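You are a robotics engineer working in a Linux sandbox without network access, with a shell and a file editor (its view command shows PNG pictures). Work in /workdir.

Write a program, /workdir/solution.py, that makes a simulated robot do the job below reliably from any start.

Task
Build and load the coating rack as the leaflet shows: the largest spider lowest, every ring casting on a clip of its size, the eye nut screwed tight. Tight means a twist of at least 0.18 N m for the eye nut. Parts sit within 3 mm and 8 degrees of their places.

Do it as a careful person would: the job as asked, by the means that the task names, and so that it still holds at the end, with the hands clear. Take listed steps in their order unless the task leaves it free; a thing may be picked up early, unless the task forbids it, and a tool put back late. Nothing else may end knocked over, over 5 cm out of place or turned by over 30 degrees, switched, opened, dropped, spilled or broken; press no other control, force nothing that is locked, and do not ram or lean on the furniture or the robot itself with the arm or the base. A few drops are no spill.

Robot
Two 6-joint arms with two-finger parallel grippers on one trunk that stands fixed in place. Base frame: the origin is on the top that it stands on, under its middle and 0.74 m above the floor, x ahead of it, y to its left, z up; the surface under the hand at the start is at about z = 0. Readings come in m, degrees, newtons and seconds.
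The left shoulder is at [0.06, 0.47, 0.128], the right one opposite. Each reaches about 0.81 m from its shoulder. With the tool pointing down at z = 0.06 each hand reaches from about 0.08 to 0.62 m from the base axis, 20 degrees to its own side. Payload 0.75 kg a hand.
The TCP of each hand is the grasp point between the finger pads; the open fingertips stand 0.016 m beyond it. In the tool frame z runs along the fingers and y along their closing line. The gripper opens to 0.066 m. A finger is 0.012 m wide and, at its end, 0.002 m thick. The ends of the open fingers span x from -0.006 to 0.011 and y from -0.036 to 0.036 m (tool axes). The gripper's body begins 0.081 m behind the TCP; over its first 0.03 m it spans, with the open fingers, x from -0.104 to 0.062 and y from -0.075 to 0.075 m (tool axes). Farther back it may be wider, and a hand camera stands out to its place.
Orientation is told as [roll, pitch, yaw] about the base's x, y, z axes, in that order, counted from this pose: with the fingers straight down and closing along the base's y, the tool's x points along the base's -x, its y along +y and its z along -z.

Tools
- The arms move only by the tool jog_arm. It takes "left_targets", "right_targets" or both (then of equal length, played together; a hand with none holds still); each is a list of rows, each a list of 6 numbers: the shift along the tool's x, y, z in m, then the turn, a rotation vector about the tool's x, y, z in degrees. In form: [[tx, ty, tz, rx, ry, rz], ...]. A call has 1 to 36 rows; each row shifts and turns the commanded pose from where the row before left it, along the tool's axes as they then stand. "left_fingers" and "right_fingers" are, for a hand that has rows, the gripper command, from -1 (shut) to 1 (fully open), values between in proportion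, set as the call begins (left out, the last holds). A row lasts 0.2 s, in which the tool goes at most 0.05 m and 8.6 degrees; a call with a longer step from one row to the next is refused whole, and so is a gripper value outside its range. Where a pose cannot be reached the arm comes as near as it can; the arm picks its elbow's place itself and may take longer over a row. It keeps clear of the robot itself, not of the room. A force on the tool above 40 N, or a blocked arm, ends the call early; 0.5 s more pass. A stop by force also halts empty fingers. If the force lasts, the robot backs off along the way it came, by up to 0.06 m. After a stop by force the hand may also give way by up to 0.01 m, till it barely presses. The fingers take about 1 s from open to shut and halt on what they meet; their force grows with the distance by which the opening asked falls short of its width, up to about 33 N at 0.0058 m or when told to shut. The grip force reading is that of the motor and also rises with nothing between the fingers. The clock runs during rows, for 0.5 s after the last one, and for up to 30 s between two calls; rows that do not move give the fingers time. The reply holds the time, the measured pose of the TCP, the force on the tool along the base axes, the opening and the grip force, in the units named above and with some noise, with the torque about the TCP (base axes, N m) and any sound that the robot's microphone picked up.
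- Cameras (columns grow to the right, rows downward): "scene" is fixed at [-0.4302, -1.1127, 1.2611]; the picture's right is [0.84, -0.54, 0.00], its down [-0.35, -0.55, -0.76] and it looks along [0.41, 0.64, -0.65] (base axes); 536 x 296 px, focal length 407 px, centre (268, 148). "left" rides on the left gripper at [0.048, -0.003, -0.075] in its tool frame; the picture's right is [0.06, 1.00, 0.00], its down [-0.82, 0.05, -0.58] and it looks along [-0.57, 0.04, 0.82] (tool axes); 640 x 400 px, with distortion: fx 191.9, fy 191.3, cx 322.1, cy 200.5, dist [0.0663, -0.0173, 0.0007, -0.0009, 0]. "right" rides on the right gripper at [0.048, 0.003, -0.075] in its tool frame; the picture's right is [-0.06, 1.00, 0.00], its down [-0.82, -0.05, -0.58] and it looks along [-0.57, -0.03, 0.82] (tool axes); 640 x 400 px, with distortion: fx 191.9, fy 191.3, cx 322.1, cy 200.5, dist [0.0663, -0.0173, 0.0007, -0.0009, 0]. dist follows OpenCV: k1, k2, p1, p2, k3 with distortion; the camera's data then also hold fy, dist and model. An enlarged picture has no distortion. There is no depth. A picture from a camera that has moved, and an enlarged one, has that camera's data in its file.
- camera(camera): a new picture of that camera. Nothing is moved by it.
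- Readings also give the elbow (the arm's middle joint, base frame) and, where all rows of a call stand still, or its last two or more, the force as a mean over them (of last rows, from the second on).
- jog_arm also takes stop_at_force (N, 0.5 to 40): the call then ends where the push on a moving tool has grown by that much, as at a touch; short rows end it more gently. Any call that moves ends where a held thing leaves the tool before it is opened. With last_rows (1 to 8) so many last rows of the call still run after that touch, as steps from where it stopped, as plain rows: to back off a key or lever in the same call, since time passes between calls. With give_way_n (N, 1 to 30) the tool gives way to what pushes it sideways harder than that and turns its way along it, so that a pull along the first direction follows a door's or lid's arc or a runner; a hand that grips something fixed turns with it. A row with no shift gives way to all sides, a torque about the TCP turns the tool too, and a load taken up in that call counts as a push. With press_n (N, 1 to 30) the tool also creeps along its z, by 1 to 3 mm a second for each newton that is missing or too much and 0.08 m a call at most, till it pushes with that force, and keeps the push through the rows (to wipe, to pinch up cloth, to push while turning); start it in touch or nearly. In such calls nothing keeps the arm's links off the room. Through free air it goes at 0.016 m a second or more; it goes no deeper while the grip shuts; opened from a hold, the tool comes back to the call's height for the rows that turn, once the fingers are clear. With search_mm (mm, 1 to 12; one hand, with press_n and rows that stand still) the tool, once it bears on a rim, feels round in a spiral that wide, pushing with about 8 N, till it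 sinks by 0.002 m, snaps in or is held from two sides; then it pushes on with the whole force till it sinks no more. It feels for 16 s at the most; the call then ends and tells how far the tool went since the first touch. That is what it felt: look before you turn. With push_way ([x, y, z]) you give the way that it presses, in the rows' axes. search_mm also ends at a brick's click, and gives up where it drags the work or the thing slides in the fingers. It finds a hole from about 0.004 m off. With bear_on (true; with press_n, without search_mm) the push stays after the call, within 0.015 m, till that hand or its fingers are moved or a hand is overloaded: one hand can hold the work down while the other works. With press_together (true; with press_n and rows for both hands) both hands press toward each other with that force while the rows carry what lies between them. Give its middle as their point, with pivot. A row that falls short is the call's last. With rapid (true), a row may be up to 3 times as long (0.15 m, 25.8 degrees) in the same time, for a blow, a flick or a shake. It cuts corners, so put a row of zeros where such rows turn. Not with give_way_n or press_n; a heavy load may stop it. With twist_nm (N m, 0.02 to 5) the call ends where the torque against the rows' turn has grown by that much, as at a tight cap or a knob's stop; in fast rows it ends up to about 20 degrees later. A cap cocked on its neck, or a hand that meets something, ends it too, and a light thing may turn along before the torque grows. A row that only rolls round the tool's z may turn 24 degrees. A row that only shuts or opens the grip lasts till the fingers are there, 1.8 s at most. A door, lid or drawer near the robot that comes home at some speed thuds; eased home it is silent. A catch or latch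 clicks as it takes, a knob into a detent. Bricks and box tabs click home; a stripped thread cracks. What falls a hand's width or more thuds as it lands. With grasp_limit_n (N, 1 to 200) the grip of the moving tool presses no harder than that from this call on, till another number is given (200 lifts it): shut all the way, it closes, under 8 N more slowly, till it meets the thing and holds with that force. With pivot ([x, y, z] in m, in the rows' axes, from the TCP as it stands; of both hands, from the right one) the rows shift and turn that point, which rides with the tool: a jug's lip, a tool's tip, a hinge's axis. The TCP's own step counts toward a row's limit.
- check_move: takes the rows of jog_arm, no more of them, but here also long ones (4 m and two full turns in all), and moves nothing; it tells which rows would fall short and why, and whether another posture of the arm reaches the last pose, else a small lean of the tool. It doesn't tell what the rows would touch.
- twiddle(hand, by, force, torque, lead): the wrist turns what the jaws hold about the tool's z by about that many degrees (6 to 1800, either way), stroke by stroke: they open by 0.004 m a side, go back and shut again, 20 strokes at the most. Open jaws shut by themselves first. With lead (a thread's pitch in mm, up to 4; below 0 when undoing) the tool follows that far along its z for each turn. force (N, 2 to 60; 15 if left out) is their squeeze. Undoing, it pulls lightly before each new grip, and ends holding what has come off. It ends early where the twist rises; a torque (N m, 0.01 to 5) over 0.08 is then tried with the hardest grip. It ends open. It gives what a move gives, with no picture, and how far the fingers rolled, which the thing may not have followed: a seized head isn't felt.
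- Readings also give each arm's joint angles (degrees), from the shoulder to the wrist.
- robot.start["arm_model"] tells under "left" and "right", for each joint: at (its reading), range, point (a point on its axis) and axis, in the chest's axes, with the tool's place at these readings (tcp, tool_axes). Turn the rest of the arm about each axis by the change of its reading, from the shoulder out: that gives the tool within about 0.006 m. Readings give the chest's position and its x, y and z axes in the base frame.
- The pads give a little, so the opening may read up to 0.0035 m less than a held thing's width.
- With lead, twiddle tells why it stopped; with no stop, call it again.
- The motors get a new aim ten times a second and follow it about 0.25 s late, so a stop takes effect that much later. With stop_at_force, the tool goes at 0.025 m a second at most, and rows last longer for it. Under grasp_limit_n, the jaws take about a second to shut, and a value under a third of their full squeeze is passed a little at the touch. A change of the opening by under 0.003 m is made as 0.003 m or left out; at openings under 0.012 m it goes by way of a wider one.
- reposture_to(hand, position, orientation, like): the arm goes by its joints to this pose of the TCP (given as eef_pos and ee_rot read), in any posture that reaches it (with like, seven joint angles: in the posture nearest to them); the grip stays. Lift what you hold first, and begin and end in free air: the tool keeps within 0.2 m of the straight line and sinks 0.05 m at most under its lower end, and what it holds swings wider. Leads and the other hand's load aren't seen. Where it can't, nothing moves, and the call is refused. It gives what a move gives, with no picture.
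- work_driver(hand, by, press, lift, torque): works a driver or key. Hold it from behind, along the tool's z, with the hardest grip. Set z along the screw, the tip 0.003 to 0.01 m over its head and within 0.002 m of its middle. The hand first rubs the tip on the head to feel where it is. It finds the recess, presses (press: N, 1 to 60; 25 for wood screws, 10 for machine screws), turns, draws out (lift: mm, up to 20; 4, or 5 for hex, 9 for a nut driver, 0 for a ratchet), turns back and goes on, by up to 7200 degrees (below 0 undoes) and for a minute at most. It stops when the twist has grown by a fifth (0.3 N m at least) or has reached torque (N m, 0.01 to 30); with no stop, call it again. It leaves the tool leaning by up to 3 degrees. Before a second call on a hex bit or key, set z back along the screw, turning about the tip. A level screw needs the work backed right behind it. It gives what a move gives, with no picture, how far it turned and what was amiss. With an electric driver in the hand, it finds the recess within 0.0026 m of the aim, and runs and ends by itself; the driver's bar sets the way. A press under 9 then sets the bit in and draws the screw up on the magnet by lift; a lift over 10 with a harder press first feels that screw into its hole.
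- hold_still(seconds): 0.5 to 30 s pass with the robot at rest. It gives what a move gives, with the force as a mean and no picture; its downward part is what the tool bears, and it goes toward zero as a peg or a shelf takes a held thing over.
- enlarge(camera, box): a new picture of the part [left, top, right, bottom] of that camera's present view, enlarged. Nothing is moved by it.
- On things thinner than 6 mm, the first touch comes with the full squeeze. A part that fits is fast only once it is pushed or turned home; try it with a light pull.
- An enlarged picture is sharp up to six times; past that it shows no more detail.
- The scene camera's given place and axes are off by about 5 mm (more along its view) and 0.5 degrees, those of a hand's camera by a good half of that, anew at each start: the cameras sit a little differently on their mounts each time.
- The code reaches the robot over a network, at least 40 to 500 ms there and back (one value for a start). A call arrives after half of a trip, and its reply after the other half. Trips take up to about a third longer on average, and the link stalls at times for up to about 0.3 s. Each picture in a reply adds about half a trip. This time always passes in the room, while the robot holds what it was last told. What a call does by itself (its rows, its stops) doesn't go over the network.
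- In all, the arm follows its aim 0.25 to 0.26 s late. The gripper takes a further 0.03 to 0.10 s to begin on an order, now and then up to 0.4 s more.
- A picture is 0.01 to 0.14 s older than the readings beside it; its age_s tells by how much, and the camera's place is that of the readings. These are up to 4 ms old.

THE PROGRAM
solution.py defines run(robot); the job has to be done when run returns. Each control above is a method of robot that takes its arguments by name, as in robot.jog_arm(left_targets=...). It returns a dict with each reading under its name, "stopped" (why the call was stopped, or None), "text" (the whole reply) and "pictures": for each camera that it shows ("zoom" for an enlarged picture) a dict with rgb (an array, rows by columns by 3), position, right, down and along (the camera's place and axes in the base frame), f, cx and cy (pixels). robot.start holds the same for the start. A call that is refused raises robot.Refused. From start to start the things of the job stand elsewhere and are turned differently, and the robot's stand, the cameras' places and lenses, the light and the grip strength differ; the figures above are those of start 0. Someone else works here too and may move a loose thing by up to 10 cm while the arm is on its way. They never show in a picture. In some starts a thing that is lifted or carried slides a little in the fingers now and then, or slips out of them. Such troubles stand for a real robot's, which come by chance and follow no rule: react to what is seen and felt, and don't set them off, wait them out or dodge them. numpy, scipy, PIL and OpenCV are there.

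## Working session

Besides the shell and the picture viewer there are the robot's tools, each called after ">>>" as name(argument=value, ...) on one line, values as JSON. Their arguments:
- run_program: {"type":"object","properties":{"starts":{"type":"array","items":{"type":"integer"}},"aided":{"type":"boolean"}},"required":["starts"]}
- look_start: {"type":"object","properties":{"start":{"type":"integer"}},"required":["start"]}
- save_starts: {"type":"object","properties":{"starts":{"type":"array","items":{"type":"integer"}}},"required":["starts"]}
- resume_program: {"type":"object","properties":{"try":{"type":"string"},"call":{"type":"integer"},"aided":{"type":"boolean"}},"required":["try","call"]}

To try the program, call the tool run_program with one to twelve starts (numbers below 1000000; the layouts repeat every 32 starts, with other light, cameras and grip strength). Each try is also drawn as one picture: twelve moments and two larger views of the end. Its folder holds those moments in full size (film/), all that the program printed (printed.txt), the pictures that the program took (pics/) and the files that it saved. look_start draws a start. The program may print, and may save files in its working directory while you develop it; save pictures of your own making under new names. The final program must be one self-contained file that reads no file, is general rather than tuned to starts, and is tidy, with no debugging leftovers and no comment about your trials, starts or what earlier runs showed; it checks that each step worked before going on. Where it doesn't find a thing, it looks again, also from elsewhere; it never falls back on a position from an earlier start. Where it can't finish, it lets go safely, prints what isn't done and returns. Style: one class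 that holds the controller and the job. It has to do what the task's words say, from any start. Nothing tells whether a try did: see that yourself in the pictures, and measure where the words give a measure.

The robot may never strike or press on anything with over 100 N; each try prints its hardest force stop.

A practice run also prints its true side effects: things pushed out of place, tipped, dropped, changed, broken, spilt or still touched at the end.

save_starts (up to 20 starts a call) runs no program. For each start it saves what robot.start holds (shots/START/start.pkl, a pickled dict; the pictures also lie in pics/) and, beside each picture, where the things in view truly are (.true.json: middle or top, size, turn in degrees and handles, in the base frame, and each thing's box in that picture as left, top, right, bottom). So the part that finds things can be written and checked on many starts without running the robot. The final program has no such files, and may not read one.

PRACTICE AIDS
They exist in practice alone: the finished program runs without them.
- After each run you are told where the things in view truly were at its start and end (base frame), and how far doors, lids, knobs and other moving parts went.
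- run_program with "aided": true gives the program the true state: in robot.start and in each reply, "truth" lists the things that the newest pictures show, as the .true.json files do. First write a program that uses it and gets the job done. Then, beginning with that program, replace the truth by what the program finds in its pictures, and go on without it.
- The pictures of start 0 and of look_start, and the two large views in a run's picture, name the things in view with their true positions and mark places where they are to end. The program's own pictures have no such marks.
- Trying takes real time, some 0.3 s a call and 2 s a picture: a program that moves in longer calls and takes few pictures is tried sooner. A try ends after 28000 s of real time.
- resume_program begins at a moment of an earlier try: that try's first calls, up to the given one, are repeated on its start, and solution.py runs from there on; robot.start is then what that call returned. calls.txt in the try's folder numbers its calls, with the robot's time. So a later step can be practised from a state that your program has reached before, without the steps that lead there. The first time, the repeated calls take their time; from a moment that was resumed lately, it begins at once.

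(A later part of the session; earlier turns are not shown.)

```bash
cd /workdir; ls runs/006_start1; head -8 runs/006_start1/printed.txt;  head -4 runs/006_start11/printed.txt
cat > dev/kin.py <<'E'
import numpy as np
from scipy.spatial.transform import Rotation as Rot
R0=np.diag([-1.,1.,-1.])
def Rof(rpy): return Rot.from_euler('xyz',rpy,degrees=True).as_matrix()@R0
def Rz(a): c,s=np.cos(a),np.sin(a); return np.array([[c,-s,0],[s,c,0],[0,0,1.]])
def Ry(a): c,s=np.cos(a),np.sin(a); return np.array([[c,0,s],[0,1.,0],[-s,0,c]])
def Rx(a): c,s=np.cos(a),np.sin(a); return np.array([[1.,0,0],[0,c,-s],[0,s,c]])
def fk(h,q,full=False):
    sg=-1 if h=='left' else 1
    S=np.array([0.06,-sg*0.47,0.128])
    R1=Rz(sg*q[0]); R2=R1@Ry(q[1]); E=S+R2@[0.0595,0,0.3]; R3=R2@Ry(q[2]); W=E+R3@[0,0,0.3]
    R4=R3@Rz(sg*q[3]); R5=R4@Ry(q[4]); R=R5@Rz(sg*q[5]); p=W+R@[0,0,0.1998]
    if full: return p,R,[S,S,E,W,W,W],[sg*R1[:,2],R1[:,1],R2[:,1],sg*R3[:,2],R4[:,1],sg*R[:,2]]
    return p,R
def jac(h,q):
    p,R,P,A=fk(h,q,True)
    return np.array([np.r_[np.cross(a,p-o),a] for o,a in zip(P,A)]).T
def ik(h,p,R,q):
    q=np.array(q,float)
    for _ in range(30):
        a,B=fk(h,q); e=np.r_[p-a,Rot.from_matrix(R@B.T).as_rotvec()]
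        J=jac(h,q); q+=np.linalg.solve(J.T@J+1e-8*np.eye(6),J.T@e)
        if np.abs(e).max()<1e-7: break
    return q
def qof(r,h): return np.radians(np.delete(r[h+'_joint angles'],2))
E
cat > dev/a1.py <<'E'
import pickle,sys; sys.path.insert(0,'dev')
from kin import *
np.set_printoptions(precision=2,suppress=True,linewidth=170)
L=pickle.load(open(sys.argv[1]+'/log.pkl','rb'))
qp={}
for e in L:
    if e['kind']!='move': continue
    h=e['h'];r=e['r'];q=qof(r,h);p,R=fk(h,q)
    qc=ik(h,*e['cmd'],q); qm=ik(h,np.array(r[h+'_eef_pos']),Rof(r[h+'_ee_rot']),q)
    print(h[0],'fkres',(p-r[h+'_eef_pos'])*1e3,'q',np.degrees(qm).round(0),'cmd-q',np.degrees(qc-qm),'dir',np.sign(qc-qp.get(h,qc)).astype(int), np.array(r['right_eef_pos'])*1e3)
    qp[h]=qc
E
python3 dev/a1.py runs/006_start1 | cut -c1-200 | sed -n '1,24p;38,60p'
```

```text
calls.txt
film
film.png
log.pkl
pics
printed.txt
solution.py
right cmd [ 0.3494 -0.0473  0.2637] got [0.3487, -0.049, 0.2495] [-0.6, 0.3, 0.2] [-0.5, -0.8, -0.5] 0.0661 None 1.1
right cmd [ 0.3  -0.4   0.25] got [0.3017, -0.4012, 0.2381] [0.5, -0.1, 0.1] [1.8, 0.1, 0.7] 0.0661 None 4.6
left cmd [0.2488 0.3581 0.1632] got [0.2492, 0.3569, 0.1641] [-0.1, -0.1, -22.6] [2.4, -1.4, 0.1] 0.0661 None 7.3
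left cmd [0.2914 0.4062 0.1211] got [0.2917, 0.4049, 0.1244] [-0.2, -0.7, -22.6] [1.0, 0.2, 0.9] 0.0661 None 9.7
left cmd [0.2769 0.3881 0.1612] got [0.2753, 0.389, 0.1557] [-0.2, 0.6, -22.6] [-0.4, 0.1, -0.9] 0.0661 None 12.0
left cmd [0.224  0.4107 0.1736] got [0.2263, 0.4096, 0.173] [-0.1, -2.8, -22.7] [1.0, -1.3, 0.5] 0.0661 None 14.3
left cmd [0.3225 0.3744 0.1659] got [0.321, 0.3755, 0.1651] [-0.5, 33.7, -22.8] [-1.9, 0.3, -0.7] 0.0661 None 17.1
left cmd [0.2892 0.3444 0.1442] got [0.2917, 0.344, 0.1431] [-0.3, 13.6, -22.4] [1.9, -2.4, -0.3] 0.0661 None 19.6
right cmd [ 0.3246 -0.1372  0.3111] got [0.3228, -0.1391, 0.3109] [0.1, -0.1, 0.3] [-2.7, -2.6, -2.0] 0.0659 None 1.0
right cmd [ 0.3  -0.4   0.25] got [0.3014, -0.3997, 0.2503] [0.4, 0.3, 0.0] [1.6, 0.3, 1.8] 0.0659 None 3.7
left cmd [0.2693 0.3185 0.1632] got [0.2699, 0.3167, 0.1627] [-0.2, 0.1, -28.8] [1.1, 0.5, 1.1] 0.0659 None 6.1
left cmd [0.3114 0.3655 0.1211] got [0.3118, 0.3644, 0.1248] [-0.4, -0.6, -28.8] [-0.1, -0.2, 1.1] 0.0659 None 8.0
r fkres [-0.05  0.02 -0.39] q [ 56.  44.  17.  -0. 120.  55.] cmd-q [  0.01   8.33 -19.15   0.11  10.15   0.26] dir [0 0 0 0 0 0] [348.7 -49.  249.5]
r fkres [-0.16  0.45 -0.2 ] q [ 16. -21. 109.   0.  91.  15.] cmd-q [ 0.73  0.01 -2.29 -0.46  2.5   0.82] dir [-1 -1  1 -1 -1 -1] [ 301.7 -401.2  238.1]
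l fkres [ 0.08 -0.13  0.05] q [ 31. -25. 127.   0.  78.   8.] cmd-q [-0.14 -0.08  0.22 -0.09 -0.03 -0.13] dir [0 0 0 0 0 0] [ 301.1 -400.9  237.7]
l fkres [-0.29 -0.09 -0.25] q [ 15. -19. 130.   0.  68.  -7.] cmd-q [-0.05  0.6   0.16 -0.31 -0.09  0.06] dir [-1  1  1 -1 -1 -1] [ 300.8 -400.9  237.6]
l fkres [0.24 0.12 0.08] q [ 20. -22. 126.   0.  77.  -2.] cmd-q [ 0.23 -0.32 -0.82 -0.18  0.54  0.27] dir [ 1 -1 -1  1  1  1] [ 300.6 -401.   237.5]
l fkres [-0.26  0.22 -0.14] q [ 20. -37. 133.   0.  81.  -3.] cmd-q [ 0.05 -0.27  0.02 -0.13  0.64  0.16] dir [-1 -1  1  1  1 -1] [ 300.4 -401.3  237.3]
l fkres [-0.11 -0.2  -0.2 ] q [ 20.   8.  99.  -1. 107.  -2.] cmd-q [ 0.27  0.24 -0.51 -0.25  0.21  0.31] dir [ 1  1 -1 -1  1  1] [ 300.2 -401.3  237.3]
l fkres [-0.1   0.08  0.26] q [ 27.  -6. 115.   1.  85.   5.] cmd-q [ 0.4  -0.65  0.45 -0.28 -0.04  0.22] dir [ 1 -1  1  1 -1  1] [ 300.  -401.4  237.3]
l fkres [ 0.14 -0.11 -0.08] q [ 21. -26. 128.  -9.  76. -75.] cmd-q [ 0.16 -0.23  0.2  -0.38  0.13  0.17] dir [-1 -1  1 -1 -1 -1] [ 299.9 -401.4  237.3]
l fkres [-0.18 -0.17  0.3 ] q [ 25. -12. 115.   8.  81.  96.] cmd-q [ 0.23 -0.34  0.16 -0.2   0.04  0.57] dir [ 1  1 -1  1  1  1] [ 299.7 -401.4  237.4]
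l fkres [-0.33 -0.49 -0.25] q [  5. -11. 117.  12.  84.  25.] cmd-q [ 0.04  0.26 -0.26 -0.21  0.09 -0.04] dir [-1  1  1  1  1 -1] [ 299.7 -401.4  237.4]
l fkres [-0.33  0.39 -0.11] q [ 22. -10. 115.  -1.  88. -28.] cmd-q [ 0.24 -0.44 -0.21 -0.39  0.25  0.08] dir [ 1  1 -1 -1  1 -1] [ 299.6 -401.5  237.5]
l fkres [-0.04  0.04  0.1 ] q [  0.  -0. 114.  19.  85.  50.] cmd-q [ 0.07  0.04  0.35 -0.36 -0.33  0.39] dir [-1  1 -1  1 -1  1] [ 299.5 -401.5  237.5]
l fkres [ 0.    0.03 -0.08] q [ 10. -11. 120.   6.  83. -65.] cmd-q [ 0.34 -0.54  0.37 -0.64 -0.26 -0.1 ] dir [ 1 -1  1 -1 -1 -1] [ 299.4 -401.5  237.6]
l fkres [-0.19  0.03  0.13] q [ -1. -14. 126.  27.  82.  32.] cmd-q [ 0.19 -0.53  0.19 -0.41 -0.24  0.74] dir [-1 -1  1  1 -1  1] [ 299.3 -401.5  237.7]
l fkres [-0.05  0.06 -0.18] q [ 22.   8. 102.   2.  94.  15.] cmd-q [ 0.14  0.08 -0.29 -0.44  0.05 -0.28] dir [ 1  1 -1 -1  1 -1] [ 299.4 -401.5  237.8]
l fkres [-0.19  0.37 -0.2 ] q [ 30. -25. 131. -15.  65. -67.] cmd-q [-0.27 -0.4   0.3   0.09 -0.1  -0.81] dir [ 1 -1  1 -1 -1 -1] [ 299.4 -401.6  237.9]
l fkres [0.03 0.26 0.07] q [ 41. -19. 120. -14.  90.   3.] cmd-q [ 0.3   0.33 -0.57 -0.17  0.25  0.39] dir [ 1  1 -1  1  1  1] [ 299.4 -401.6  237.9]
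l fkres [ 0.22  0.42 -0.11] q [ 28.  -7. 115.  -7.  87.   6.] cmd-q [ 0.09  0.14 -0.43 -0.2  -0.15  0.11] dir [-1  1 -1  1 -1  1] [ 299.4 -401.7  238.1]
l fkres [-0.27  0.05  0.08] q [  2.   3. 101.  25.  96.  62.] cmd-q [ 0.05  0.05 -0.37 -0.06 -0.15  0.38] dir [-1  1 -1  1  1  1] [ 299.4 -401.7  238.1]
l fkres [-0.26  0.16 -0.19] q [ 29.  -1. 113.  -6.  81.  81.] cmd-q [ 0.33 -0.66  0.38 -0.39  0.04  0.19] dir [ 1 -1  1 -1 -1  1] [ 299.4 -401.8  238.1]
l fkres [ 0.03 -0.29 -0.05] q [  8. -14. 117.  18.  82.  48.] cmd-q [ 0.01 -0.56  0.39 -0.24  0.04 -0.26] dir [-1 -1  1  1  1 -1] [ 299.4 -401.8  238.2]
l fkres [ 0.04  0.15 -0.11] q [ 30.   1. 112.  -7.  87.  15.] cmd-q [ 0.31  0.06 -0.13 -0.53 -0.12 -0.01] dir [ 1  1 -1 -1  1 -1] [ 299.4 -401.8  238.2]
l fkres [-0.04  0.27 -0.11] q [ 19.  -3. 107.  -8.  90. -96.] cmd-q [-0.08 -0.59 -0.56 -0.3   0.09 -0.37] dir [-1 -1 -1  1  1 -1] [ 299.4 -401.8  238.2]
l fkres [-0.12  0.35  0.14] q [ 25.  18.  83.   2. 115.  14.] cmd-q [ 0.04  0.06 -0.29 -0.4  -0.    0.14] dir [ 1  1 -1 -1  1  1] [ 299.4 -401.9  238.3]
l fkres [ 0.02  0.08 -0.17] q [ 62.  -9. 106.   0.  84.  63.] cmd-q [ 0.17 -0.6   0.54 -0.17 -0.25  0.09] dir [ 1 -1  1 -1 -1  1] [ 299.4 -401.9  238.3]
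l fkres [ 0.13 -0.03 -0.28] q [ 68. -10. 118.  -0.  72.  68.] cmd-q [ 0.25 -0.32  0.53  0.1  -0.17  0.02] dir [ 1  1  1 -1 -1  1] [ 299.4 -401.9  238.3]
l fkres [ 0.17 -0.08 -0.38] q [ 68. -10. 118.  -0.  72.  68.] cmd-q [ 0.25 -0.3   0.43  0.1  -0.09  0.02] dir [-1  1  0 -1  0 -1] [ 299.4 -401.9  238.3]
l fkres [ 0.5  -0.2   0.23] q [ 68. -10. 118.  -0.  72.  68.] cmd-q [ 0.14 -0.29  0.4   0.23 -0.13 -0.24] dir [ 0 -1  0  1  1  0] [ 299.4 -401.9  238.3]
l fkres [-0.09  0.13 -0.18] q [ 68. -10. 118.  -0.  72.  68.] cmd-q [ 0.12 -0.31  0.4   0.33 -0.07 -0.28] dir [ 0  1 -1  1 -1  0] [ 299.4 -401.9  238.3]
l fkres [-0.13  0.   -0.18] q [ 68. -10. 118.  -0.  72.  68.] cmd-q [ 0.23 -0.32  0.41  0.23 -0.11 -0.04] dir [ 0 -1  1  1 -1  0] [ 299.4 -401.9  238.3]
l fkres [-0.3   0.37 -0.06] q [ 68. -10. 118.  -0.  72.  68.] cmd-q [ 0.26 -0.31  0.37  0.19  0.01  0.  ] dir [ 0 -1  0 -1  1  0] [ 299.4 -401.9  238.3]
l fkres [0.17 0.35 0.04] q [ 68. -10. 118.  -0.  72.  68.] cmd-q [ 0.07 -0.33  0.37  0.31 -0.25 -0.23] dir [-1  1  0 -1  0 -1] [ 299.4 -401.9  238.3]
r fkres [-0.22 -0.08  0.  ] q [-48. -24. 138.   1.  67. -48.] cmd-q [ 0.59 -1.3  -1.72 -1.12  2.47  1.23] dir [-1 -1  1 -1 -1 -1] [ 200.4 -618.2  107. ]
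r fkres [-0.14  0.23 -0.29] q [-48. -24. 138.   1.  67. -48.] cmd-q [ 0.75 -1.54 -1.73 -1.11  2.58  1.5 ] dir [-1  1  0  1 -1 -1] [ 200.1 -618.8  106.1]
r fkres [-0.05 -0.18  0.02] q [-48. -24. 138.   1.  67. -48.] cmd-q [ 0.7  -1.57 -1.88 -1.12  2.75  1.44] dir [ 1 -1  0  1  0  1] [ 200.1 -618.5  105.3]
r fkres [-0.26  0.18 -0.45] q [-48. -24. 138.   1.  67. -49.] cmd-q [ 0.84 -1.65 -1.97 -1.34  2.84  1.68] dir [-1  1  0  1  0 -1] [ 200.1 -618.2  104.6]
r fkres [-0.26  0.18 -0.35] q [-48. -24. 138.   1.  67. -49.] cmd-q [ 0.84 -1.66 -1.98 -1.34  2.86  1.59] dir [-1  1 -1 -1  1  0] [ 200.1 -618.2  104.5]
r fkres [-0.16  0.08 -0.25] q [-48. -24. 138.   1.  67. -49.] cmd-q [ 0.91 -1.69 -1.98 -1.41  2.82  1.68] dir [0 0 0 0 0 0] [ 200.  -618.1  104.4]
r fkres [-0.03  0.05  0.11] q [-48. -24. 138.   1.  67. -49.] cmd-q [ 0.93 -1.68 -1.99 -1.41  2.81  1.7 ] dir [ 1 -1  1  1 -1  1] [ 199.9 -618.1  104.4]
```

```bash
cd /workdir; cat > dev/cam.py <<'E'
import numpy as np, cv2
from kin import *
from scipy.optimize import least_squares
def KD(p): return np.array([[p['f'],0,p['cx']],[0,p.get('fy',p['f']),p['cy']],[0,0,1.]]),np.array(p.get('dist',[0]*5),float)
def camT(p):
    T=np.eye(4); T[:3,:3]=Rot.from_matrix(np.array([p['right'],p['down'],p['along']]).T).as_matrix(); T[:3,3]=p['position']; return T
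OFF=-0.5
def proj(p,T,X):
    K,D=KD(p); Xc=(np.asarray(X,float).reshape(-1,3)-T[:3,3])@T[:3,:3]
    return cv2.projectPoints(Xc,np.zeros(3),np.zeros(3),K,D)[0].reshape(-1,2)+OFF
def rays(p,uv):
    K,D=KD(p); n=cv2.undistortPointsIter(np.asarray(uv,float).reshape(-1,1,2)-OFF,K,D,None,None,(3,30,1e-9)).reshape(-1,2)
    return np.c_[n,np.ones(len(n))]
def onplane(p,T,uv,z):
    d=rays(p,uv)@T[:3,:3].T; return T[:3,3]+d*((z-T[2,3])/d[:,2])[:,None]
def rect(p,T,c,z,half,res):
    n=int(2*half/res); g=(np.arange(n)-(n-1)/2)*res
    X,Y=np.meshgrid(g,-g); P=np.c_[X.ravel()+c[0],Y.ravel()+c[1],np.full(n*n,z)]
    uv=proj(p,T,P).astype(np.float32).reshape(n,n,2)
    return cv2.remap(p['rgb'],uv[...,0],uv[...,1],cv2.INTER_CUBIC)
def mk(x):
    T=np.eye(4); T[:3,:3]=Rot.from_rotvec(x[3:]).as_matrix(); T[:3,3]=x[:3]; return T
def un(T): return np.r_[T[:3,3],Rot.from_matrix(T[:3,:3]).as_rotvec()]
def toolT(r,h):
    T=np.eye(4); T[:3,:3]=Rof(r[h+'_ee_rot']); T[:3,3]=r[h+'_eef_pos']; return T
E
cat > dev/a2.py <<'E'
import pickle,sys; sys.path.insert(0,'dev')
from cam import *
np.set_printoptions(precision=2,suppress=True,linewidth=170)
L=pickle.load(open(sys.argv[1]+'/log.pkl','rb'))
P=[e for e in L if e['kind']=='pic' and e['tag']=='tray']
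tr=[t for t in P[0]['truth'] if 'ring' in t['name']]
G=np.array([[a,(1.5-j)*0.066] for a in (-0.078,0,0.068) for j in range(4)])
C=np.array([t['centre'][:2] for t in tr])
def grid(x): return np.c_[G@Rz(x[2])[:2,:2].T+x[:2],np.full(12,0.0228)]
s=least_squares(lambda x:(grid(x)[:len(C),:2]-C).ravel(),[0.3,0.3,0]); print('grid res',np.abs(s.fun).max()*1e3)
X=grid(s.x); out=[]
for e in P:
    p=e['pic'];T0=camT(p);T=T0.copy()
    g=p['rgb'].min(2).astype(np.float32)
    thr=110
    cs,hi=cv2.findContours((cv2.resize(g,None,fx=4,fy=4,interpolation=cv2.INTER_CUBIC)>thr).astype(np.uint8),cv2.RETR_CCOMP,cv2.CHAIN_APPROX_NONE)
    B=[]
    for c,hh in zip(cs,hi[0]):
        if hh[3]<0 and hh[2]>=0:
            uv=(c[:,0]+0.5)/4-0.5
            if uv.min()<2 or uv[:,0].max()>637: continue
            W=onplane(p,T,uv,0.0228)[:,:2].astype(np.float32); (cx,cy),(a,b),_=cv2.minAreaRect(W); A=cv2.contourArea(W)
            if 0.02<min(a,b)<0.045 and 0.028<max(a,b)<0.066 and A/a/b>0.88: B.append(uv)
    for it in range(4):
        U=[];Y=[]
        for uv in B:
            m=cv2.moments((onplane(p,T,uv,0.0228)[:,:2]*1000).astype(np.float32)); c=np.array([m['m10']/m['m00']/1e3,m['m01']/m['m00']/1e3,0.0228])
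            d=np.linalg.norm(X-c,axis=1)
            if d.min()<(0.03 if it==0 else 0.003): U.append(proj(p,T,c)[0]);Y.append(X[d.argmin()])
        if len(U)<6: break
        U=np.array(U);Y=np.array(Y)
        s=least_squares(lambda x:(proj(p,T@mk(x),Y)-U).ravel(),np.zeros(6),loss='soft_l1',f_scale=0.3); T=T@mk(s.x)
    if len(U)<6: continue
    Tt=toolT(e['r'],'left'); M=np.linalg.inv(Tt)@T0; Te=T@np.linalg.inv(M)
    q=ik('left',Tt[:3,3],Tt[:3,:3],qof(e['r'],'left')); qt=ik('left',Te[:3,3],Te[:3,:3],q)
    d=un(np.linalg.inv(Tt)@Te)
    print(len(U),'%.2f'%s.fun.std(),'dp',(Te[:3,3]-Tt[:3,3])*1e3,'drotW',np.degrees(Rot.from_matrix(Te[:3,:3]@Tt[:3,:3].T).as_rotvec()),'tool',d[:3]*1e3,np.degrees(d[3:]),'q',np.degrees(q).round(0))
    out.append((q,T,M,U,Y,p,e))
pickle.dump(out,open(sys.argv[1]+'/pnp.pkl','wb'))
E
python3 dev/a2.py runs/006_start11; python3 dev/a2.py runs/006_start1
```

```text
grid res 0.48468910973112345
8 0.03 dp [-0.59  0.63  0.56] drotW [-0.35  1.05 -1.84] tool [ 0.82  0.26 -0.56] [0.81 0.76 1.84] q [ 36. -17. 121.   0.  77.   7.]
6 0.04 dp [0.06 0.37 0.73] drotW [-0.61  0.96 -1.72] tool [ 0.11  0.35 -0.73] [1.01 0.56 1.7 ] q [ 22. -13. 124.   1.  68.  -7.]
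8 0.04 dp [0.04 0.54 0.77] drotW [-0.61  1.07 -1.85] tool [ 0.24  0.48 -0.77] [1.04 0.65 1.86] q [ 27. -16. 120.   0.  76.  -3.]
7 0.48 dp [-0.75 -1.02  0.14] drotW [-0.12  0.83 -1.75] tool [ 0.15 -1.26 -0.14] [0.59 0.68 1.72] q [ 27. -29. 128.   0.  79.  -2.]
9 0.02 dp [1.15 0.3  1.68] drotW [-1.92  1.64 -1.48] tool [ 0.2   0.81 -1.88] [1.27 0.53 2.58] q [ 27.  14.  90.  -0. 109.  -2.]
8 0.04 dp [0.08 0.8  1.2 ] drotW [-0.97  1.33 -1.74] tool [ 0.6   0.73 -1.09] [1.04 0.7  2.04] q [ 33.   1. 107.   1.  86.   4.]
10 0.04 dp [-0.5   0.21 -0.14] drotW [-0.46  1.26 -1.76] tool [ 0.07 -0.54  0.11] [ 0.86 -0.89  1.83] q [ 28. -19. 122.  -9.  74. -74.]
9 0.04 dp [0.02 0.32 1.21] drotW [-0.76  1.12 -1.97] tool [-0.14  0.21 -1.22] [-0.99  0.98  1.94] q [ 31.  -5. 108.   9.  81.  96.]
8 0.03 dp [0.54 0.19 2.06] drotW [-1.42  0.35 -1.88] tool [-0.06 -0.2  -2.13] [0.8  0.95 2.03] q [ 13.  -5. 111.  12.  84.  26.]
9 0.05 dp [0.03 0.12 1.11] drotW [-1.08  1.2  -1.78] tool [ 0.32 -0.02 -1.07] [ 1.18 -0.05  2.09] q [ 29.  -3. 108.  -0.  89. -28.]
9 0.09 dp [1.59 0.41 2.88] drotW [-1.88  0.03 -1.68] tool [ 0.06 -0.74 -3.23] [0.35 1.32 2.12] q [  9.   5. 107.  20.  86.  52.]
8 0.03 dp [ 1.35 -0.07  1.51] drotW [-1.54  0.73 -1.7 ] tool [-0.31  0.91 -1.78] [ 0.98 -0.95  1.98] q [ 18.  -4. 114.   7.  83. -64.]
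8 0.03 dp [2.04 0.25 3.22] drotW [-1.62 -0.27 -1.67] tool [-0.25 -1.65 -3.44] [0.63 1.07 1.99] q [  9.  -7. 120.  27.  81.  34.]
6 0.02 dp [0.59 0.8  1.67] drotW [-1.57  1.36 -1.69] tool [ 0.29  1.04 -1.62] [1.03 0.8  2.33] q [28. 13. 93.  2. 97. 14.]
11 0.06 dp [-0.63  1.47 -0.68] drotW [ 0.09  1.21 -1.58] tool [ 1.08 -1.21  0.62] [ 0.9  -0.65  1.64] q [ 34. -18. 125. -14.  64. -69.]
9 0.04 dp [-1.27  1.19 -0.21] drotW [ 0.02  1.77 -1.67] tool [ 1.68 -0.16  0.48] [0.92 0.78 2.11] q [ 45. -13. 114. -14.  89.   1.]
9 0.04 dp [-0.25  0.68  0.68] drotW [-0.78  1.69 -1.66] tool [ 0.7   0.53 -0.46] [1.07 0.78 2.11] q [ 34.  -1. 108.  -7.  88.   5.]
10 0.04 dp [1.63 1.25 3.25] drotW [-2.04 -0.06 -1.88] tool [ 0.02 -0.22 -3.84] [0.02 1.4  2.4 ] q [10. 10. 92. 25. 97. 64.]
7 0.13 dp [-0.97  0.96  0.65] drotW [-0.63  1.61 -1.6 ] tool [-0.01  1.48 -0.31] [-0.56  1.17  1.97] q [ 34.   4. 106.  -6.  82.  80.]
9 0.03 dp [0.64 0.13 2.35] drotW [-1.14  0.25 -1.97] tool [ 0.09 -0.61 -2.36] [0.2  1.16 1.96] q [ 15.  -8. 111.  18.  81.  49.]
7 0.05 dp [0.16 0.77 0.91] drotW [-0.8   1.88 -1.5 ] tool [ 0.39  0.94 -0.65] [0.92 1.05 2.12] q [ 36.   6. 105.  -8.  88.  15.]
6 0.02 dp [0.   0.12 0.28] drotW [-1.3   1.44 -1.68] tool [ 0.13 -0.13 -0.24] [ 0.32 -1.36  2.15] q [ 26.   3. 100.  -7.  92. -96.]
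6 0.04 dp [0.1  0.05 0.61] drotW [-1.52  1.04 -1.66] tool [ 0.1  -0.07 -0.6 ] [ 0.24 -1.39  2.04] q [ 21.   1. 107.  -2.  85. -94.]
10 0.08 dp [1.32 0.76 2.25] drotW [-1.89  0.86 -1.81] tool [-0.01  0.73 -2.61] [1.12 0.63 2.44] q [ 23.   6.  95.  11. 102.   8.]
10 0.04 dp [-0.4   0.61  0.3 ] drotW [-0.54  1.48 -1.8 ] tool [ 0.76 -0.18 -0.16] [ 1.17 -0.07  2.08] q [ 36.  -6. 107.  -8.  88. -34.]
9 0.03 dp [-0.7   0.15  0.28] drotW [-0.4   1.16 -1.91] tool [ 0.6  -0.39 -0.28] [1.03 0.38 1.99] q [ 33. -20. 118.  -4.  83. -14.]
7 0.04 dp [0.45 0.27 2.32] drotW [-1.4   0.9  -1.73] tool [ 0.24  0.34 -2.34] [0.04 1.23 2.06] q [ 27.   6. 105.  12.  86.  58.]
9 0.03 dp [0.81 0.17 2.19] drotW [-1.84  1.21 -1.76] tool [ 0.2   0.38 -2.3 ] [0.88 1.01 2.48] q [ 24.   5.  97.   6. 103.  25.]
9 0.04 dp [-0.65  1.17 -0.55] drotW [-0.28  1.81 -1.49] tool [ 0.53 -1.08  0.82] [ 0.92 -0.99  1.94] q [ 38.  -3. 110. -19.  80. -74.]
9 0.04 dp [-0.76  1.25 -0.13] drotW [-0.02  2.13 -1.52] tool [ 1.27 -0.35  0.64] [1.19 0.38 2.29] q [ 50.   1. 101. -18.  97. -19.]
10 0.04 dp [ 1.42 -0.05  2.58] drotW [-1.07 -0.11 -1.96] tool [ 0.6  -1.74 -2.3 ] [-0.33  1.27  1.81] q [  5. -18. 122.  25.  75.  70.]
8 0.04 dp [-0.86  0.78  0.73] drotW [-0.39  1.48 -1.91] tool [-0.32  1.2  -0.58] [-1.08  0.77  2.06] q [ 42.  -2. 103.   0.  87. 105.]
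6 0.04 dp [0.71 0.21 1.55] drotW [-1.1   0.43 -1.88] tool [-0.54 -0.15 -1.62] [0.84 0.88 1.86] q [ 16. -10. 118.  13.  75.  19.]
8 0.04 dp [1.07 0.28 2.13] drotW [-1.88  1.22 -1.62] tool [ 0.1   0.52 -2.34] [1.15 0.75 2.4 ] q [ 22.   5. 101.   4. 100.   9.]
10 0.02 dp [1.66 1.04 1.93] drotW [-1.89  1.71 -1.66] tool [ 0.01  1.72 -2.15] [0.91 0.82 2.78] q [ 31.  25.  72.   2. 119.  14.]
grid res 0.475320489970843
9 0.03 dp [-4.86  2.29  2.91] drotW [-1.52  0.09  2.67] tool [ 5.36  0.24 -2.92] [ 1.43 -0.51 -2.68] q [ 31. -25. 127.   0.  78.   8.]
6 0.03 dp [-4.39  3.04  2.61] drotW [-1.29 -0.26  2.75] tool [ 5.19  1.11 -2.68] [ 1.06 -0.74 -2.76] q [ 15. -19. 130.   0.  68.  -7.]
9 0.03 dp [-4.24  2.58  2.85] drotW [-1.36 -0.17  2.68] tool [ 4.93  0.74 -2.8 ] [ 1.22 -0.68 -2.67] q [ 20. -22. 126.   0.  77.  -2.]
7 0.03 dp [-4.63  2.46  2.43] drotW [-1.51 -0.18  2.58] tool [ 5.09  0.47 -2.68] [ 1.19 -0.75 -2.64] q [ 20. -37. 133.   0.  81.  -3.]
10 0.03 dp [-2.43  1.85  2.8 ] drotW [-0.15 -0.78  2.41] tool [ 4.02  0.76 -0.69] [ 1.2  -0.8  -2.09] q [ 20.   8.  99.  -1. 107.  -2.]
9 0.06 dp [-3.75  1.96  3.23] drotW [-0.86 -0.24  2.71] tool [ 4.86  0.37 -2.15] [ 1.32 -0.56 -2.46] q [ 27.  -6. 115.   1.  85.   5.]
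9 0.07 dp [0.35 2.69 2.59] drotW [-1.42 -0.69  2.55] tool [ 3.04  0.16 -2.2 ] [-0.52 -1.11 -2.73] q [ 21. -26. 128.  -9.  76. -75.]
9 0.05 dp [-3.61 -4.03  3.84] drotW [-1.21 -0.13  2.78] tool [ 5.38  2.54 -2.94] [ 0.84  1.33 -2.59] q [ 25. -12. 115.   8.  81.  96.]
8 0.03 dp [-4.4   0.75  3.4 ] drotW [-0.65 -0.26  2.8 ] tool [ 4.52  2.08 -2.6 ] [ 1.36 -0.26 -2.54] q [  5. -11. 117.  12.  84.  25.]
8 0.03 dp [-2.25  3.14  2.63] drotW [-0.78 -0.58  2.66] tool [ 4.33  0.05 -1.76] [ 0.61 -1.23 -2.47] q [ 22. -10. 115.  -1.  88. -28.]
8 0.04 dp [-2.71 -0.63  4.32] drotW [-0.2  -0.07  2.89] tool [ 3.76  2.02 -2.86] [ 1.43  0.26 -2.51] q [  0.  -0. 114.  19.  85.  50.]
7 0.06 dp [0.99 4.41 1.61] drotW [-0.43 -0.35  2.75] tool [ 3.96  1.7  -2.11] [-0.24 -1.15 -2.54] q [ 10. -11. 120.   6.  83. -65.]
8 0.04 dp [-3.13  0.99  3.92] drotW [-0.33  0.36  2.91] tool [ 3.48  1.93 -3.2 ] [ 1.34 -0.14 -2.62] q [ -1. -14. 126.  27.  82.  32.]
8 0.27 dp [-2.8   1.39  2.76] drotW [-0.57 -0.25  2.74] tool [ 3.78  1.19 -1.28] [ 1.58 -0.11 -2.33] q [ 22.   8. 102.   2.  94.  15.]
8 0.04 dp [-0.27  2.36  3.14] drotW [-1.91 -0.37  2.49] tool [ 2.77 -0.1  -2.8 ] [-0.3  -1.19 -2.91] q [ 30. -25. 131. -15.  65. -67.]
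9 0.03 dp [-4.67  1.98  2.47] drotW [-1.6  -0.35  2.42] tool [ 5.26 -0.86 -1.83] [ 1.47 -0.67 -2.44] q [ 41. -19. 120. -14.  90.   3.]
9 0.03 dp [-4.16  1.58  2.74] drotW [-1.12 -0.51  2.61] tool [ 4.99  0.05 -1.57] [ 1.45 -0.56 -2.43] q [ 28.  -7. 115.  -7.  87.   6.]
9 0.04 dp [-2.08 -0.55  4.83] drotW [-0.26  0.12  2.77] tool [ 3.69  2.03 -3.2 ] [ 1.42  0.58 -2.32] q [  2.   3. 101.  25.  96.  62.]
6 0.03 dp [-5.6  -4.19  1.95] drotW [-1.21 -0.74  2.67] tool [ 6.65  2.18 -1.93] [ 1.16  1.11 -2.56] q [ 29.  -1. 113.  -6.  81.  81.]
10 0.04 dp [-4.51 -0.65  3.92] drotW [-0.91 -0.08  2.84] tool [ 4.71  2.15 -3.05] [ 1.49  0.2  -2.58] q [  8. -14. 117.  18.  82.  48.]
7 0.05 dp [-4.49  0.81  2.98] drotW [-1.04 -0.59  2.63] tool [ 5.24 -0.01 -1.5 ] [ 1.61 -0.33 -2.37] q [ 30.   1. 112.  -7.  87.  15.]
7 0.02 dp [3.12 1.68 0.74] drotW [-0.71 -0.8   2.5 ] tool [ 2.96  1.84 -0.96] [-0.76 -0.96 -2.43] q [ 19.  -3. 107.  -8.  90. -96.]
6 0.04 dp [3.16 2.28 1.24] drotW [-0.44 -0.74  2.65] tool [ 3.23  1.9  -1.65] [-0.79 -0.78 -2.56] q [ 13.  -5. 114.  -3.  84. -95.]
10 0.03 dp [-3.11  2.42  3.34] drotW [-0.32 -0.32  2.66] tool [ 4.59  1.6  -1.77] [ 1.37 -0.68 -2.22] q [ 15.  -0. 104.  10. 101.   7.]
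10 0.03 dp [-1.6   2.71  2.71] drotW [-1.16 -0.48  2.52] tool [ 3.62 -0.23 -2.03] [ 0.58 -1.21 -2.48] q [ 30. -13. 114.  -7.  88. -33.]
7 0.03 dp [-3.64  2.59  2.68] drotW [-1.38 -0.25  2.57] tool [ 4.56 -0.21 -2.5 ] [ 1.   -0.91 -2.6 ] q [ 27. -27. 124.  -4.  84. -13.]
6 0.03 dp [-4.29  2.68  2.93] drotW [-1.26  0.2   2.78] tool [ 4.49  1.8  -3.26] [ 1.3  -0.41 -2.74] q [ 15. -19. 126.  11.  72.   8.]
8 0.03 dp [-4.2  -1.9   4.02] drotW [-0.58 -0.29  2.87] tool [ 5.43  1.78 -2.16] [ 1.5   0.59 -2.46] q [ 20.  -1. 114.  11.  84.  58.]
9 0.04 dp [-3.47  0.62  3.46] drotW [-0.41 -0.45  2.61] tool [ 4.49  1.29 -1.58] [ 1.54 -0.15 -2.2 ] q [ 17.  -2. 105.   5. 102.  24.]
10 0.11 dp [0.66 1.28 2.43] drotW [-1.6  -0.81  2.42] tool [ 2.16  0.11 -1.83] [-0.43 -1.33 -2.67] q [ 33.  -9. 117. -19.  80. -72.]
10 0.04 dp [-2.9   1.92  2.72] drotW [-1.46 -0.6   2.32] tool [ 3.94 -1.33 -1.48] [ 1.13 -1.15 -2.29] q [ 45.  -5. 109. -17.  96. -17.]
10 0.03 dp [-2.45 -1.22  4.73] drotW [-0.98  0.17  2.81] tool [ 3.47  1.49 -3.96] [ 1.16  0.57 -2.69] q [ -5. -24. 127.  25.  77.  68.]
8 0.04 dp [-4.94 -4.85  2.82] drotW [-1.41 -0.27  2.67] tool [ 6.18  3.31 -2.61] [ 0.66  1.58 -2.5 ] q [ 37.  -9. 111.   0.  86. 107.]
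7 0.12 dp [-4.39  1.24  3.  ] drotW [-0.91  0.01  2.79] tool [ 4.36  1.61 -2.86] [ 1.19 -0.28 -2.67] q [  9. -17. 124.  12.  76.  18.]
7 0.04 dp [-3.2   1.66  3.17] drotW [-0.28 -0.6   2.64] tool [ 4.46  1.26 -1.26] [ 1.39 -0.63 -2.25] q [ 15.  -0. 109.   4.  99.   8.]
10 0.03 dp [-2.63  1.51  3.15] drotW [-0.25 -0.68  2.34] tool [ 4.12  1.22 -0.8 ] [ 1.46 -0.46 -1.91] q [ 25.  18.  83.   2. 115.  14.]
```

```bash
cd /workdir; cat > dev/a3.py <<'E'
import pickle,sys; sys.path.insert(0,'dev')
from cam import *
np.set_printoptions(precision=2,suppress=True,linewidth=170)
def Tof(p,R):
    T=np.eye(4);T[:3,:3]=R;T[:3,3]=p;return T
for run in sys.argv[1:]:
    D=pickle.load(open(run+'/pnp.pkl','rb'))
    L=pickle.load(open(run+'/log.pkl','rb'))
    mv=[e for e in L if e['kind']=='move' and e['h']=='left']
    M=D[0][2]
    print('M std',np.std([un(np.linalg.inv(M)@d[2]) for d in D],0)*[1e3,1e3,1e3,57,57,57])
    def grav(q):
        p,R,P,A=fk('left',q,True)
        pts=[((P[1]+P[2])/2,1.0,1),((P[2]+P[3])/2,0.8,2),(P[3]+R[:,2]*0.07,1.0,5)]
        return np.array([sum(m*9.8*np.cross(c-P[j],[0,0,-1])@A[j] for c,m,l in pts if l>=j) for j in range(6)])
    G=[grav(d[0]) for d in D]
    lag=[]
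    for d in D:
        m=[e for e in mv if e['r']['time_s']==d[6]['r']['time_s']][0]
        lag.append(ik('left',*m['cmd'],d[0])-d[0])
    def res(x,mode):
        out=[]
        for d,g,lg in zip(D,G,lag):
            q=d[0]+x[:6]
            if 'g' in mode: q=q+x[12:18]*g
            if 'b' in mode: q=q+x[18:24]*np.tanh(lg/0.002)
            if 's' in mode: q=q+x[18:24]*np.tanh(g/0.05)
            if 'k' in mode: q=q+x[30:36]*(d[0]-D[0][0])
            T=mk(x[24:30]*[1,1,1,0,0,1])@Tof(*fk('left',q))@M@mk(x[6:12])
            e=un(np.linalg.inv(T@np.linalg.inv(M))@d[1]@np.linalg.inv(M))
            out.append(e*[1e3,1e3,1e3,200,200,200])
        return np.r_[np.ravel(out),x*[1]*1.0*np.r_[np.ones(24)*3,np.ones(6)*300,np.ones(6)]]
    for mode in ('','g','gb','gs','gk','gbk'):
        s=least_squares(res,np.zeros(36),args=(mode,),loss='soft_l1',f_scale=0.4)
        r=s.fun[:-36].reshape(-1,6)
        print(mode,'rms mm/deg',1.48*np.median(np.abs(r),0)*[1,1,1,.286,.286,.286],'\n  off',np.degrees(s.x[:6]),'mount',s.x[6:9]*1e3,np.degrees(s.x[9:12]),'g',np.degrees(s.x[12:18]),'b',np.degrees(s.x[18:24]),'k',s.x[30:]*100)
E
python3 dev/a3.py runs/006_start11 runs/006_start1
```

```text
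M std [0.4  0.35 0.23 0.03 0.04 0.03]
 rms mm/deg [0.22 0.26 0.29 0.08 0.06 0.03] 
  off [-0.54  0.06 -0.05  1.16  0.7  -1.33] mount [ 0.38  1.06 -0.62] [-0.08 -0.63  1.17] g [-0. -0. -0.  0.  0.  0.] b [-0.  0. -0.  0. -0.  0.] k [0. 0. 0. 0. 0. 0.]
g rms mm/deg [0.19 0.25 0.21 0.06 0.05 0.02] 
  off [-0.53  0.46 -0.68  1.15  0.68 -1.33] mount [ 0.39  1.11 -0.73] [-0.13 -0.63  1.18] g [-0.   -0.04  0.12 -0.4  -0.16 -0.  ] b [ 0. -0. -0.  0.  0. -0.] k [0. 0. 0. 0. 0. 0.]
gb rms mm/deg [0.18 0.24 0.22 0.06 0.05 0.03] 
  off [-0.52  0.48 -0.81  1.09  0.67 -1.33] mount [ 0.41  1.04 -0.62] [-0.13 -0.63  1.17] g [ 0.   -0.04  0.14 -0.4  -0.21  0.  ] b [-0.    0.01  0.02 -0.06  0.01 -0.  ] k [0. 0. 0. 0. 0. 0.]
gs rms mm/deg [0.18 0.21 0.22 0.07 0.06 0.02] 
  off [-0.53  0.24 -0.35  1.14  0.67 -1.33] mount [ 0.38  1.1  -0.72] [-0.13 -0.63  1.18] g [-0.   -0.04  0.12 -0.58 -0.08 -0.  ] b [ 0.    0.24 -0.35  0.03 -0.03 -0.  ] k [0. 0. 0. 0. 0. 0.]
gk rms mm/deg [0.17 0.25 0.2  0.06 0.05 0.03] 
  off [-0.53  0.51 -0.89  1.15  0.67 -1.33] mount [ 0.39  1.13 -0.79] [-0.13 -0.63  1.18] g [-0.   -0.06  0.17  1.04 -0.53  0.  ] b [0. 0. 0. 0. 0. 0.] k [ 0.03  0.17 -0.14  1.58 -0.45 -0.02]
gbk rms mm/deg [0.16 0.24 0.19 0.06 0.05 0.03] 
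  off [-0.51  0.41 -0.9   1.05  0.67 -1.33] mount [ 0.4   1.14 -0.83] [-0.13 -0.63  1.17] g [ 0.   -0.02  0.17  1.24 -0.54  0.  ] b [-0.01  0.01  0.02 -0.1   0.02  0.  ] k [ 0.02 -0.3  -0.23  1.81 -0.48 -0.02]
M std [0.45 0.28 0.29 0.03 0.03 0.03]
 rms mm/deg [0.24 0.27 0.28 0.11 0.1  0.05] 
  off [-0.22 -0.1   0.2   1.04 -0.95  1.09] mount [ 1.53 -1.6  -5.84] [ 0.13  0.55 -0.94] g [ 0. -0. -0. -0. -0. -0.] b [ 0.  0.  0.  0. -0.  0.] k [0. 0. 0. 0. 0. 0.]
g rms mm/deg [0.28 0.27 0.31 0.08 0.06 0.05] 
  off [-0.22 -0.29  0.51  1.06 -0.93  1.1 ] mount [ 1.52 -2.04 -5.22] [ 0.2   0.56 -0.95] g [ 0.    0.02 -0.05  0.86  0.4  -0.  ] b [-0. -0.  0.  0. -0. -0.] k [0. 0. 0. 0. 0. 0.]
gb rms mm/deg [0.24 0.26 0.27 0.08 0.06 0.05] 
  off [-0.22 -0.28  0.43  1.07 -0.93  1.1 ] mount [ 1.52 -2.13 -5.04] [ 0.21  0.56 -0.95] g [-0.    0.02 -0.04  0.86  0.36 -0.  ] b [0.01 0.01 0.02 0.02 0.01 0.01] k [0. 0. 0. 0. 0. 0.]
gs rms mm/deg [0.25 0.29 0.31 0.08 0.06 0.04] 
  off [-0.21 -0.15  0.27  1.06 -0.92  1.1 ] mount [ 1.51 -2.03 -5.21] [ 0.2   0.56 -0.95] g [-0.    0.02 -0.06  1.01  0.34  0.  ] b [ 0.   -0.15  0.27 -0.03  0.02 -0.  ] k [0. 0. 0. 0. 0. 0.]
gk rms mm/deg [0.25 0.27 0.29 0.07 0.07 0.04] 
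  off [-0.21 -0.    0.22  1.06 -0.91  1.09] mount [ 1.53 -2.23 -4.89] [ 0.21  0.55 -0.94] g [ 0.   -0.12  0.02 -0.31  0.34  0.  ] b [-0. -0.  0.  0. -0. -0.] k [ 0.14  1.58  0.02 -1.34 -0.09 -0.02]
gbk rms mm/deg [0.24 0.27 0.28 0.08 0.06 0.03] 
  off [-0.22 -0.04  0.32  1.07 -0.91  1.09] mount [ 1.53 -2.21 -4.95] [ 0.21  0.56 -0.94] g [-0.   -0.1  -0.   -0.24  0.41 -0.  ] b [0.01 0.01 0.02 0.02 0.01 0.01] k [ 0.12  1.36 -0.08 -1.25 -0.03 -0.02]
```

```bash
cd /workdir; cat > dev/a4.py <<'E'
import pickle,sys; sys.path.insert(0,'dev')
from cam import *
np.set_printoptions(precision=2,suppress=True,linewidth=170)
def Tof(p,R):
    T=np.eye(4);T[:3,:3]=R;T[:3,3]=p;return T
for run in sys.argv[1:]:
    D=pickle.load(open(run+'/pnp.pkl','rb'))
    D=[d for d in D if len(d[3])>=8]
    M=D[0][2]; M=M@mk(np.mean([un(np.linalg.inv(M)@d[2]) for d in D],0))
    def qs(src):
        out=[]
        for d in D:
            qj=qof(d[6]['r'],'left'); Te=camT(d[5])@np.linalg.inv(M); qc=ik('left',Te[:3,3],Te[:3,:3],qj)
            out.append({'eef':d[0],'joint':qj,'cam':qc,'ec':(d[0]+qc)/2,'all':(d[0]+qc+qj)/3}[src])
        return out
    for a,b in (('eef','joint'),('cam','joint'),('eef','cam')):
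        print(a,b,np.std([un(np.linalg.inv(Tof(*fk('left',u)))@Tof(*fk('left',v))) for u,v in zip(qs(a),qs(b))],0)*[1e3,1e3,1e3,57,57,57])
    for src in ('eef','joint','cam','ec','all'):
        Q=qs(src)
        def grav(q):
            p,R,P,A=fk('left',q,True)
            pts=[((P[1]+P[2])/2,1.0,1),((P[2]+P[3])/2,0.8,2),(P[3]+R[:,2]*0.07,1.0,5)]
            return np.array([sum(m*9.8*np.cross(c-P[j],[0,0,-1])@A[j] for c,m,l in pts if l>=j) for j in range(6)])
        G=[grav(q) for q in Q]
        def res(x):
            out=[]
            for d,q,g in zip(D,Q,G):
                T=mk(x[18:24]*[1,1,1,0,0,1])@Tof(*fk('left',q+x[:6]+x[12:18]*g))@M@mk(x[6:12])
                e=un(np.linalg.inv(T@np.linalg.inv(M))@d[1]@np.linalg.inv(M))
                out.append(e*[1e3,1e3,1e3,200,200,200])
            return np.r_[np.ravel(out),x*np.r_[np.ones(18)*3,np.ones(6)*300]]
        s=least_squares(res,np.zeros(24),loss='soft_l1',f_scale=0.4)
        r=s.fun[:-24].reshape(-1,6)
        print(src,'rms mm/deg',r.std(0)*[1,1,1,.286,.286,.286],'  off',np.degrees(s.x[:6]),'g',np.degrees(s.x[12:18]))
E
python3 dev/a4.py runs/006_start11 runs/006_start1; python3 - <<'E'
import pickle,cv2,numpy as np
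L=pickle.load(open('/workdir/runs/006_start11/log.pkl','rb'))
P=[e['pic']['rgb'][:,:,::-1] for e in L if e['kind']=='pic' and e['tag']=='fing' and e['h']=='right']
P=[cv2.resize(p,(640,400)) for p in P]
cv2.imwrite('/workdir/view/a.png',np.vstack([np.hstack([P[i],P[i+1]]) for i in (0,4,8)]))
E
```

```text
eef joint [0.22 0.2  0.21 0.04 0.04 0.05]
cam joint [0.34 0.38 0.27 0.04 0.04 0.05]
eef cam [0.37 0.43 0.19 0.04 0.03 0.03]
eef rms mm/deg [0.17 0.27 0.22 0.06 0.05 0.03]   off [-0.52  0.48 -0.9   1.15  0.7  -1.31] g [-0.   -0.03  0.16 -0.46 -0.25  0.  ]
joint rms mm/deg [0.26 0.24 0.27 0.05 0.05 0.05]   off [-0.55  0.5  -0.67  1.14  0.61 -1.31] g [-0.   -0.04  0.11 -0.41 -0.34  0.  ]
cam rms mm/deg [0.17 0.21 0.19 0.06 0.05 0.02]   off [-0.54  0.48 -1.01  1.15  0.7  -1.32] g [ 0.   -0.04  0.18 -0.48 -0.26  0.  ]
ec rms mm/deg [0.16 0.22 0.2  0.06 0.05 0.02]   off [-0.53  0.48 -0.97  1.15  0.7  -1.32] g [-0.   -0.03  0.17 -0.47 -0.26 -0.  ]
all rms mm/deg [0.18 0.22 0.21 0.05 0.05 0.02]   off [-0.54  0.49 -0.86  1.15  0.67 -1.32] g [-0.   -0.03  0.15 -0.45 -0.28 -0.  ]
eef joint [0.2  0.22 0.19 0.04 0.05 0.05]
cam joint [0.36 0.57 0.28 0.04 0.05 0.04]
eef cam [0.29 0.5  0.2  0.04 0.03 0.03]
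eef rms mm/deg [0.29 0.23 0.22 0.09 0.08 0.05]   off [-0.29 -0.37  0.52  1.08 -0.97  1.06] g [-0.    0.03 -0.04  0.91  0.39 -0.  ]
joint rms mm/deg [0.25 0.29 0.23 0.08 0.1  0.06]   off [-0.3  -0.29  0.3   1.1  -0.94  1.08] g [-0.    0.02 -0.    1.04  0.55  0.  ]
cam rms mm/deg [0.29 0.19 0.2  0.07 0.07 0.04]   off [-0.25 -0.37  0.64  1.1  -0.95  1.07] g [-0.    0.02 -0.08  1.04  0.48 -0.  ]
ec rms mm/deg [0.29 0.2  0.2  0.08 0.08 0.04]   off [-0.27 -0.37  0.59  1.09 -0.96  1.06] g [ 0.    0.02 -0.06  0.97  0.44 -0.  ]
all rms mm/deg [0.26 0.22 0.19 0.08 0.08 0.05]   off [-0.28 -0.34  0.5   1.09 -0.95  1.07] g [ 0.    0.02 -0.04  1.    0.48 -0.  ]
```

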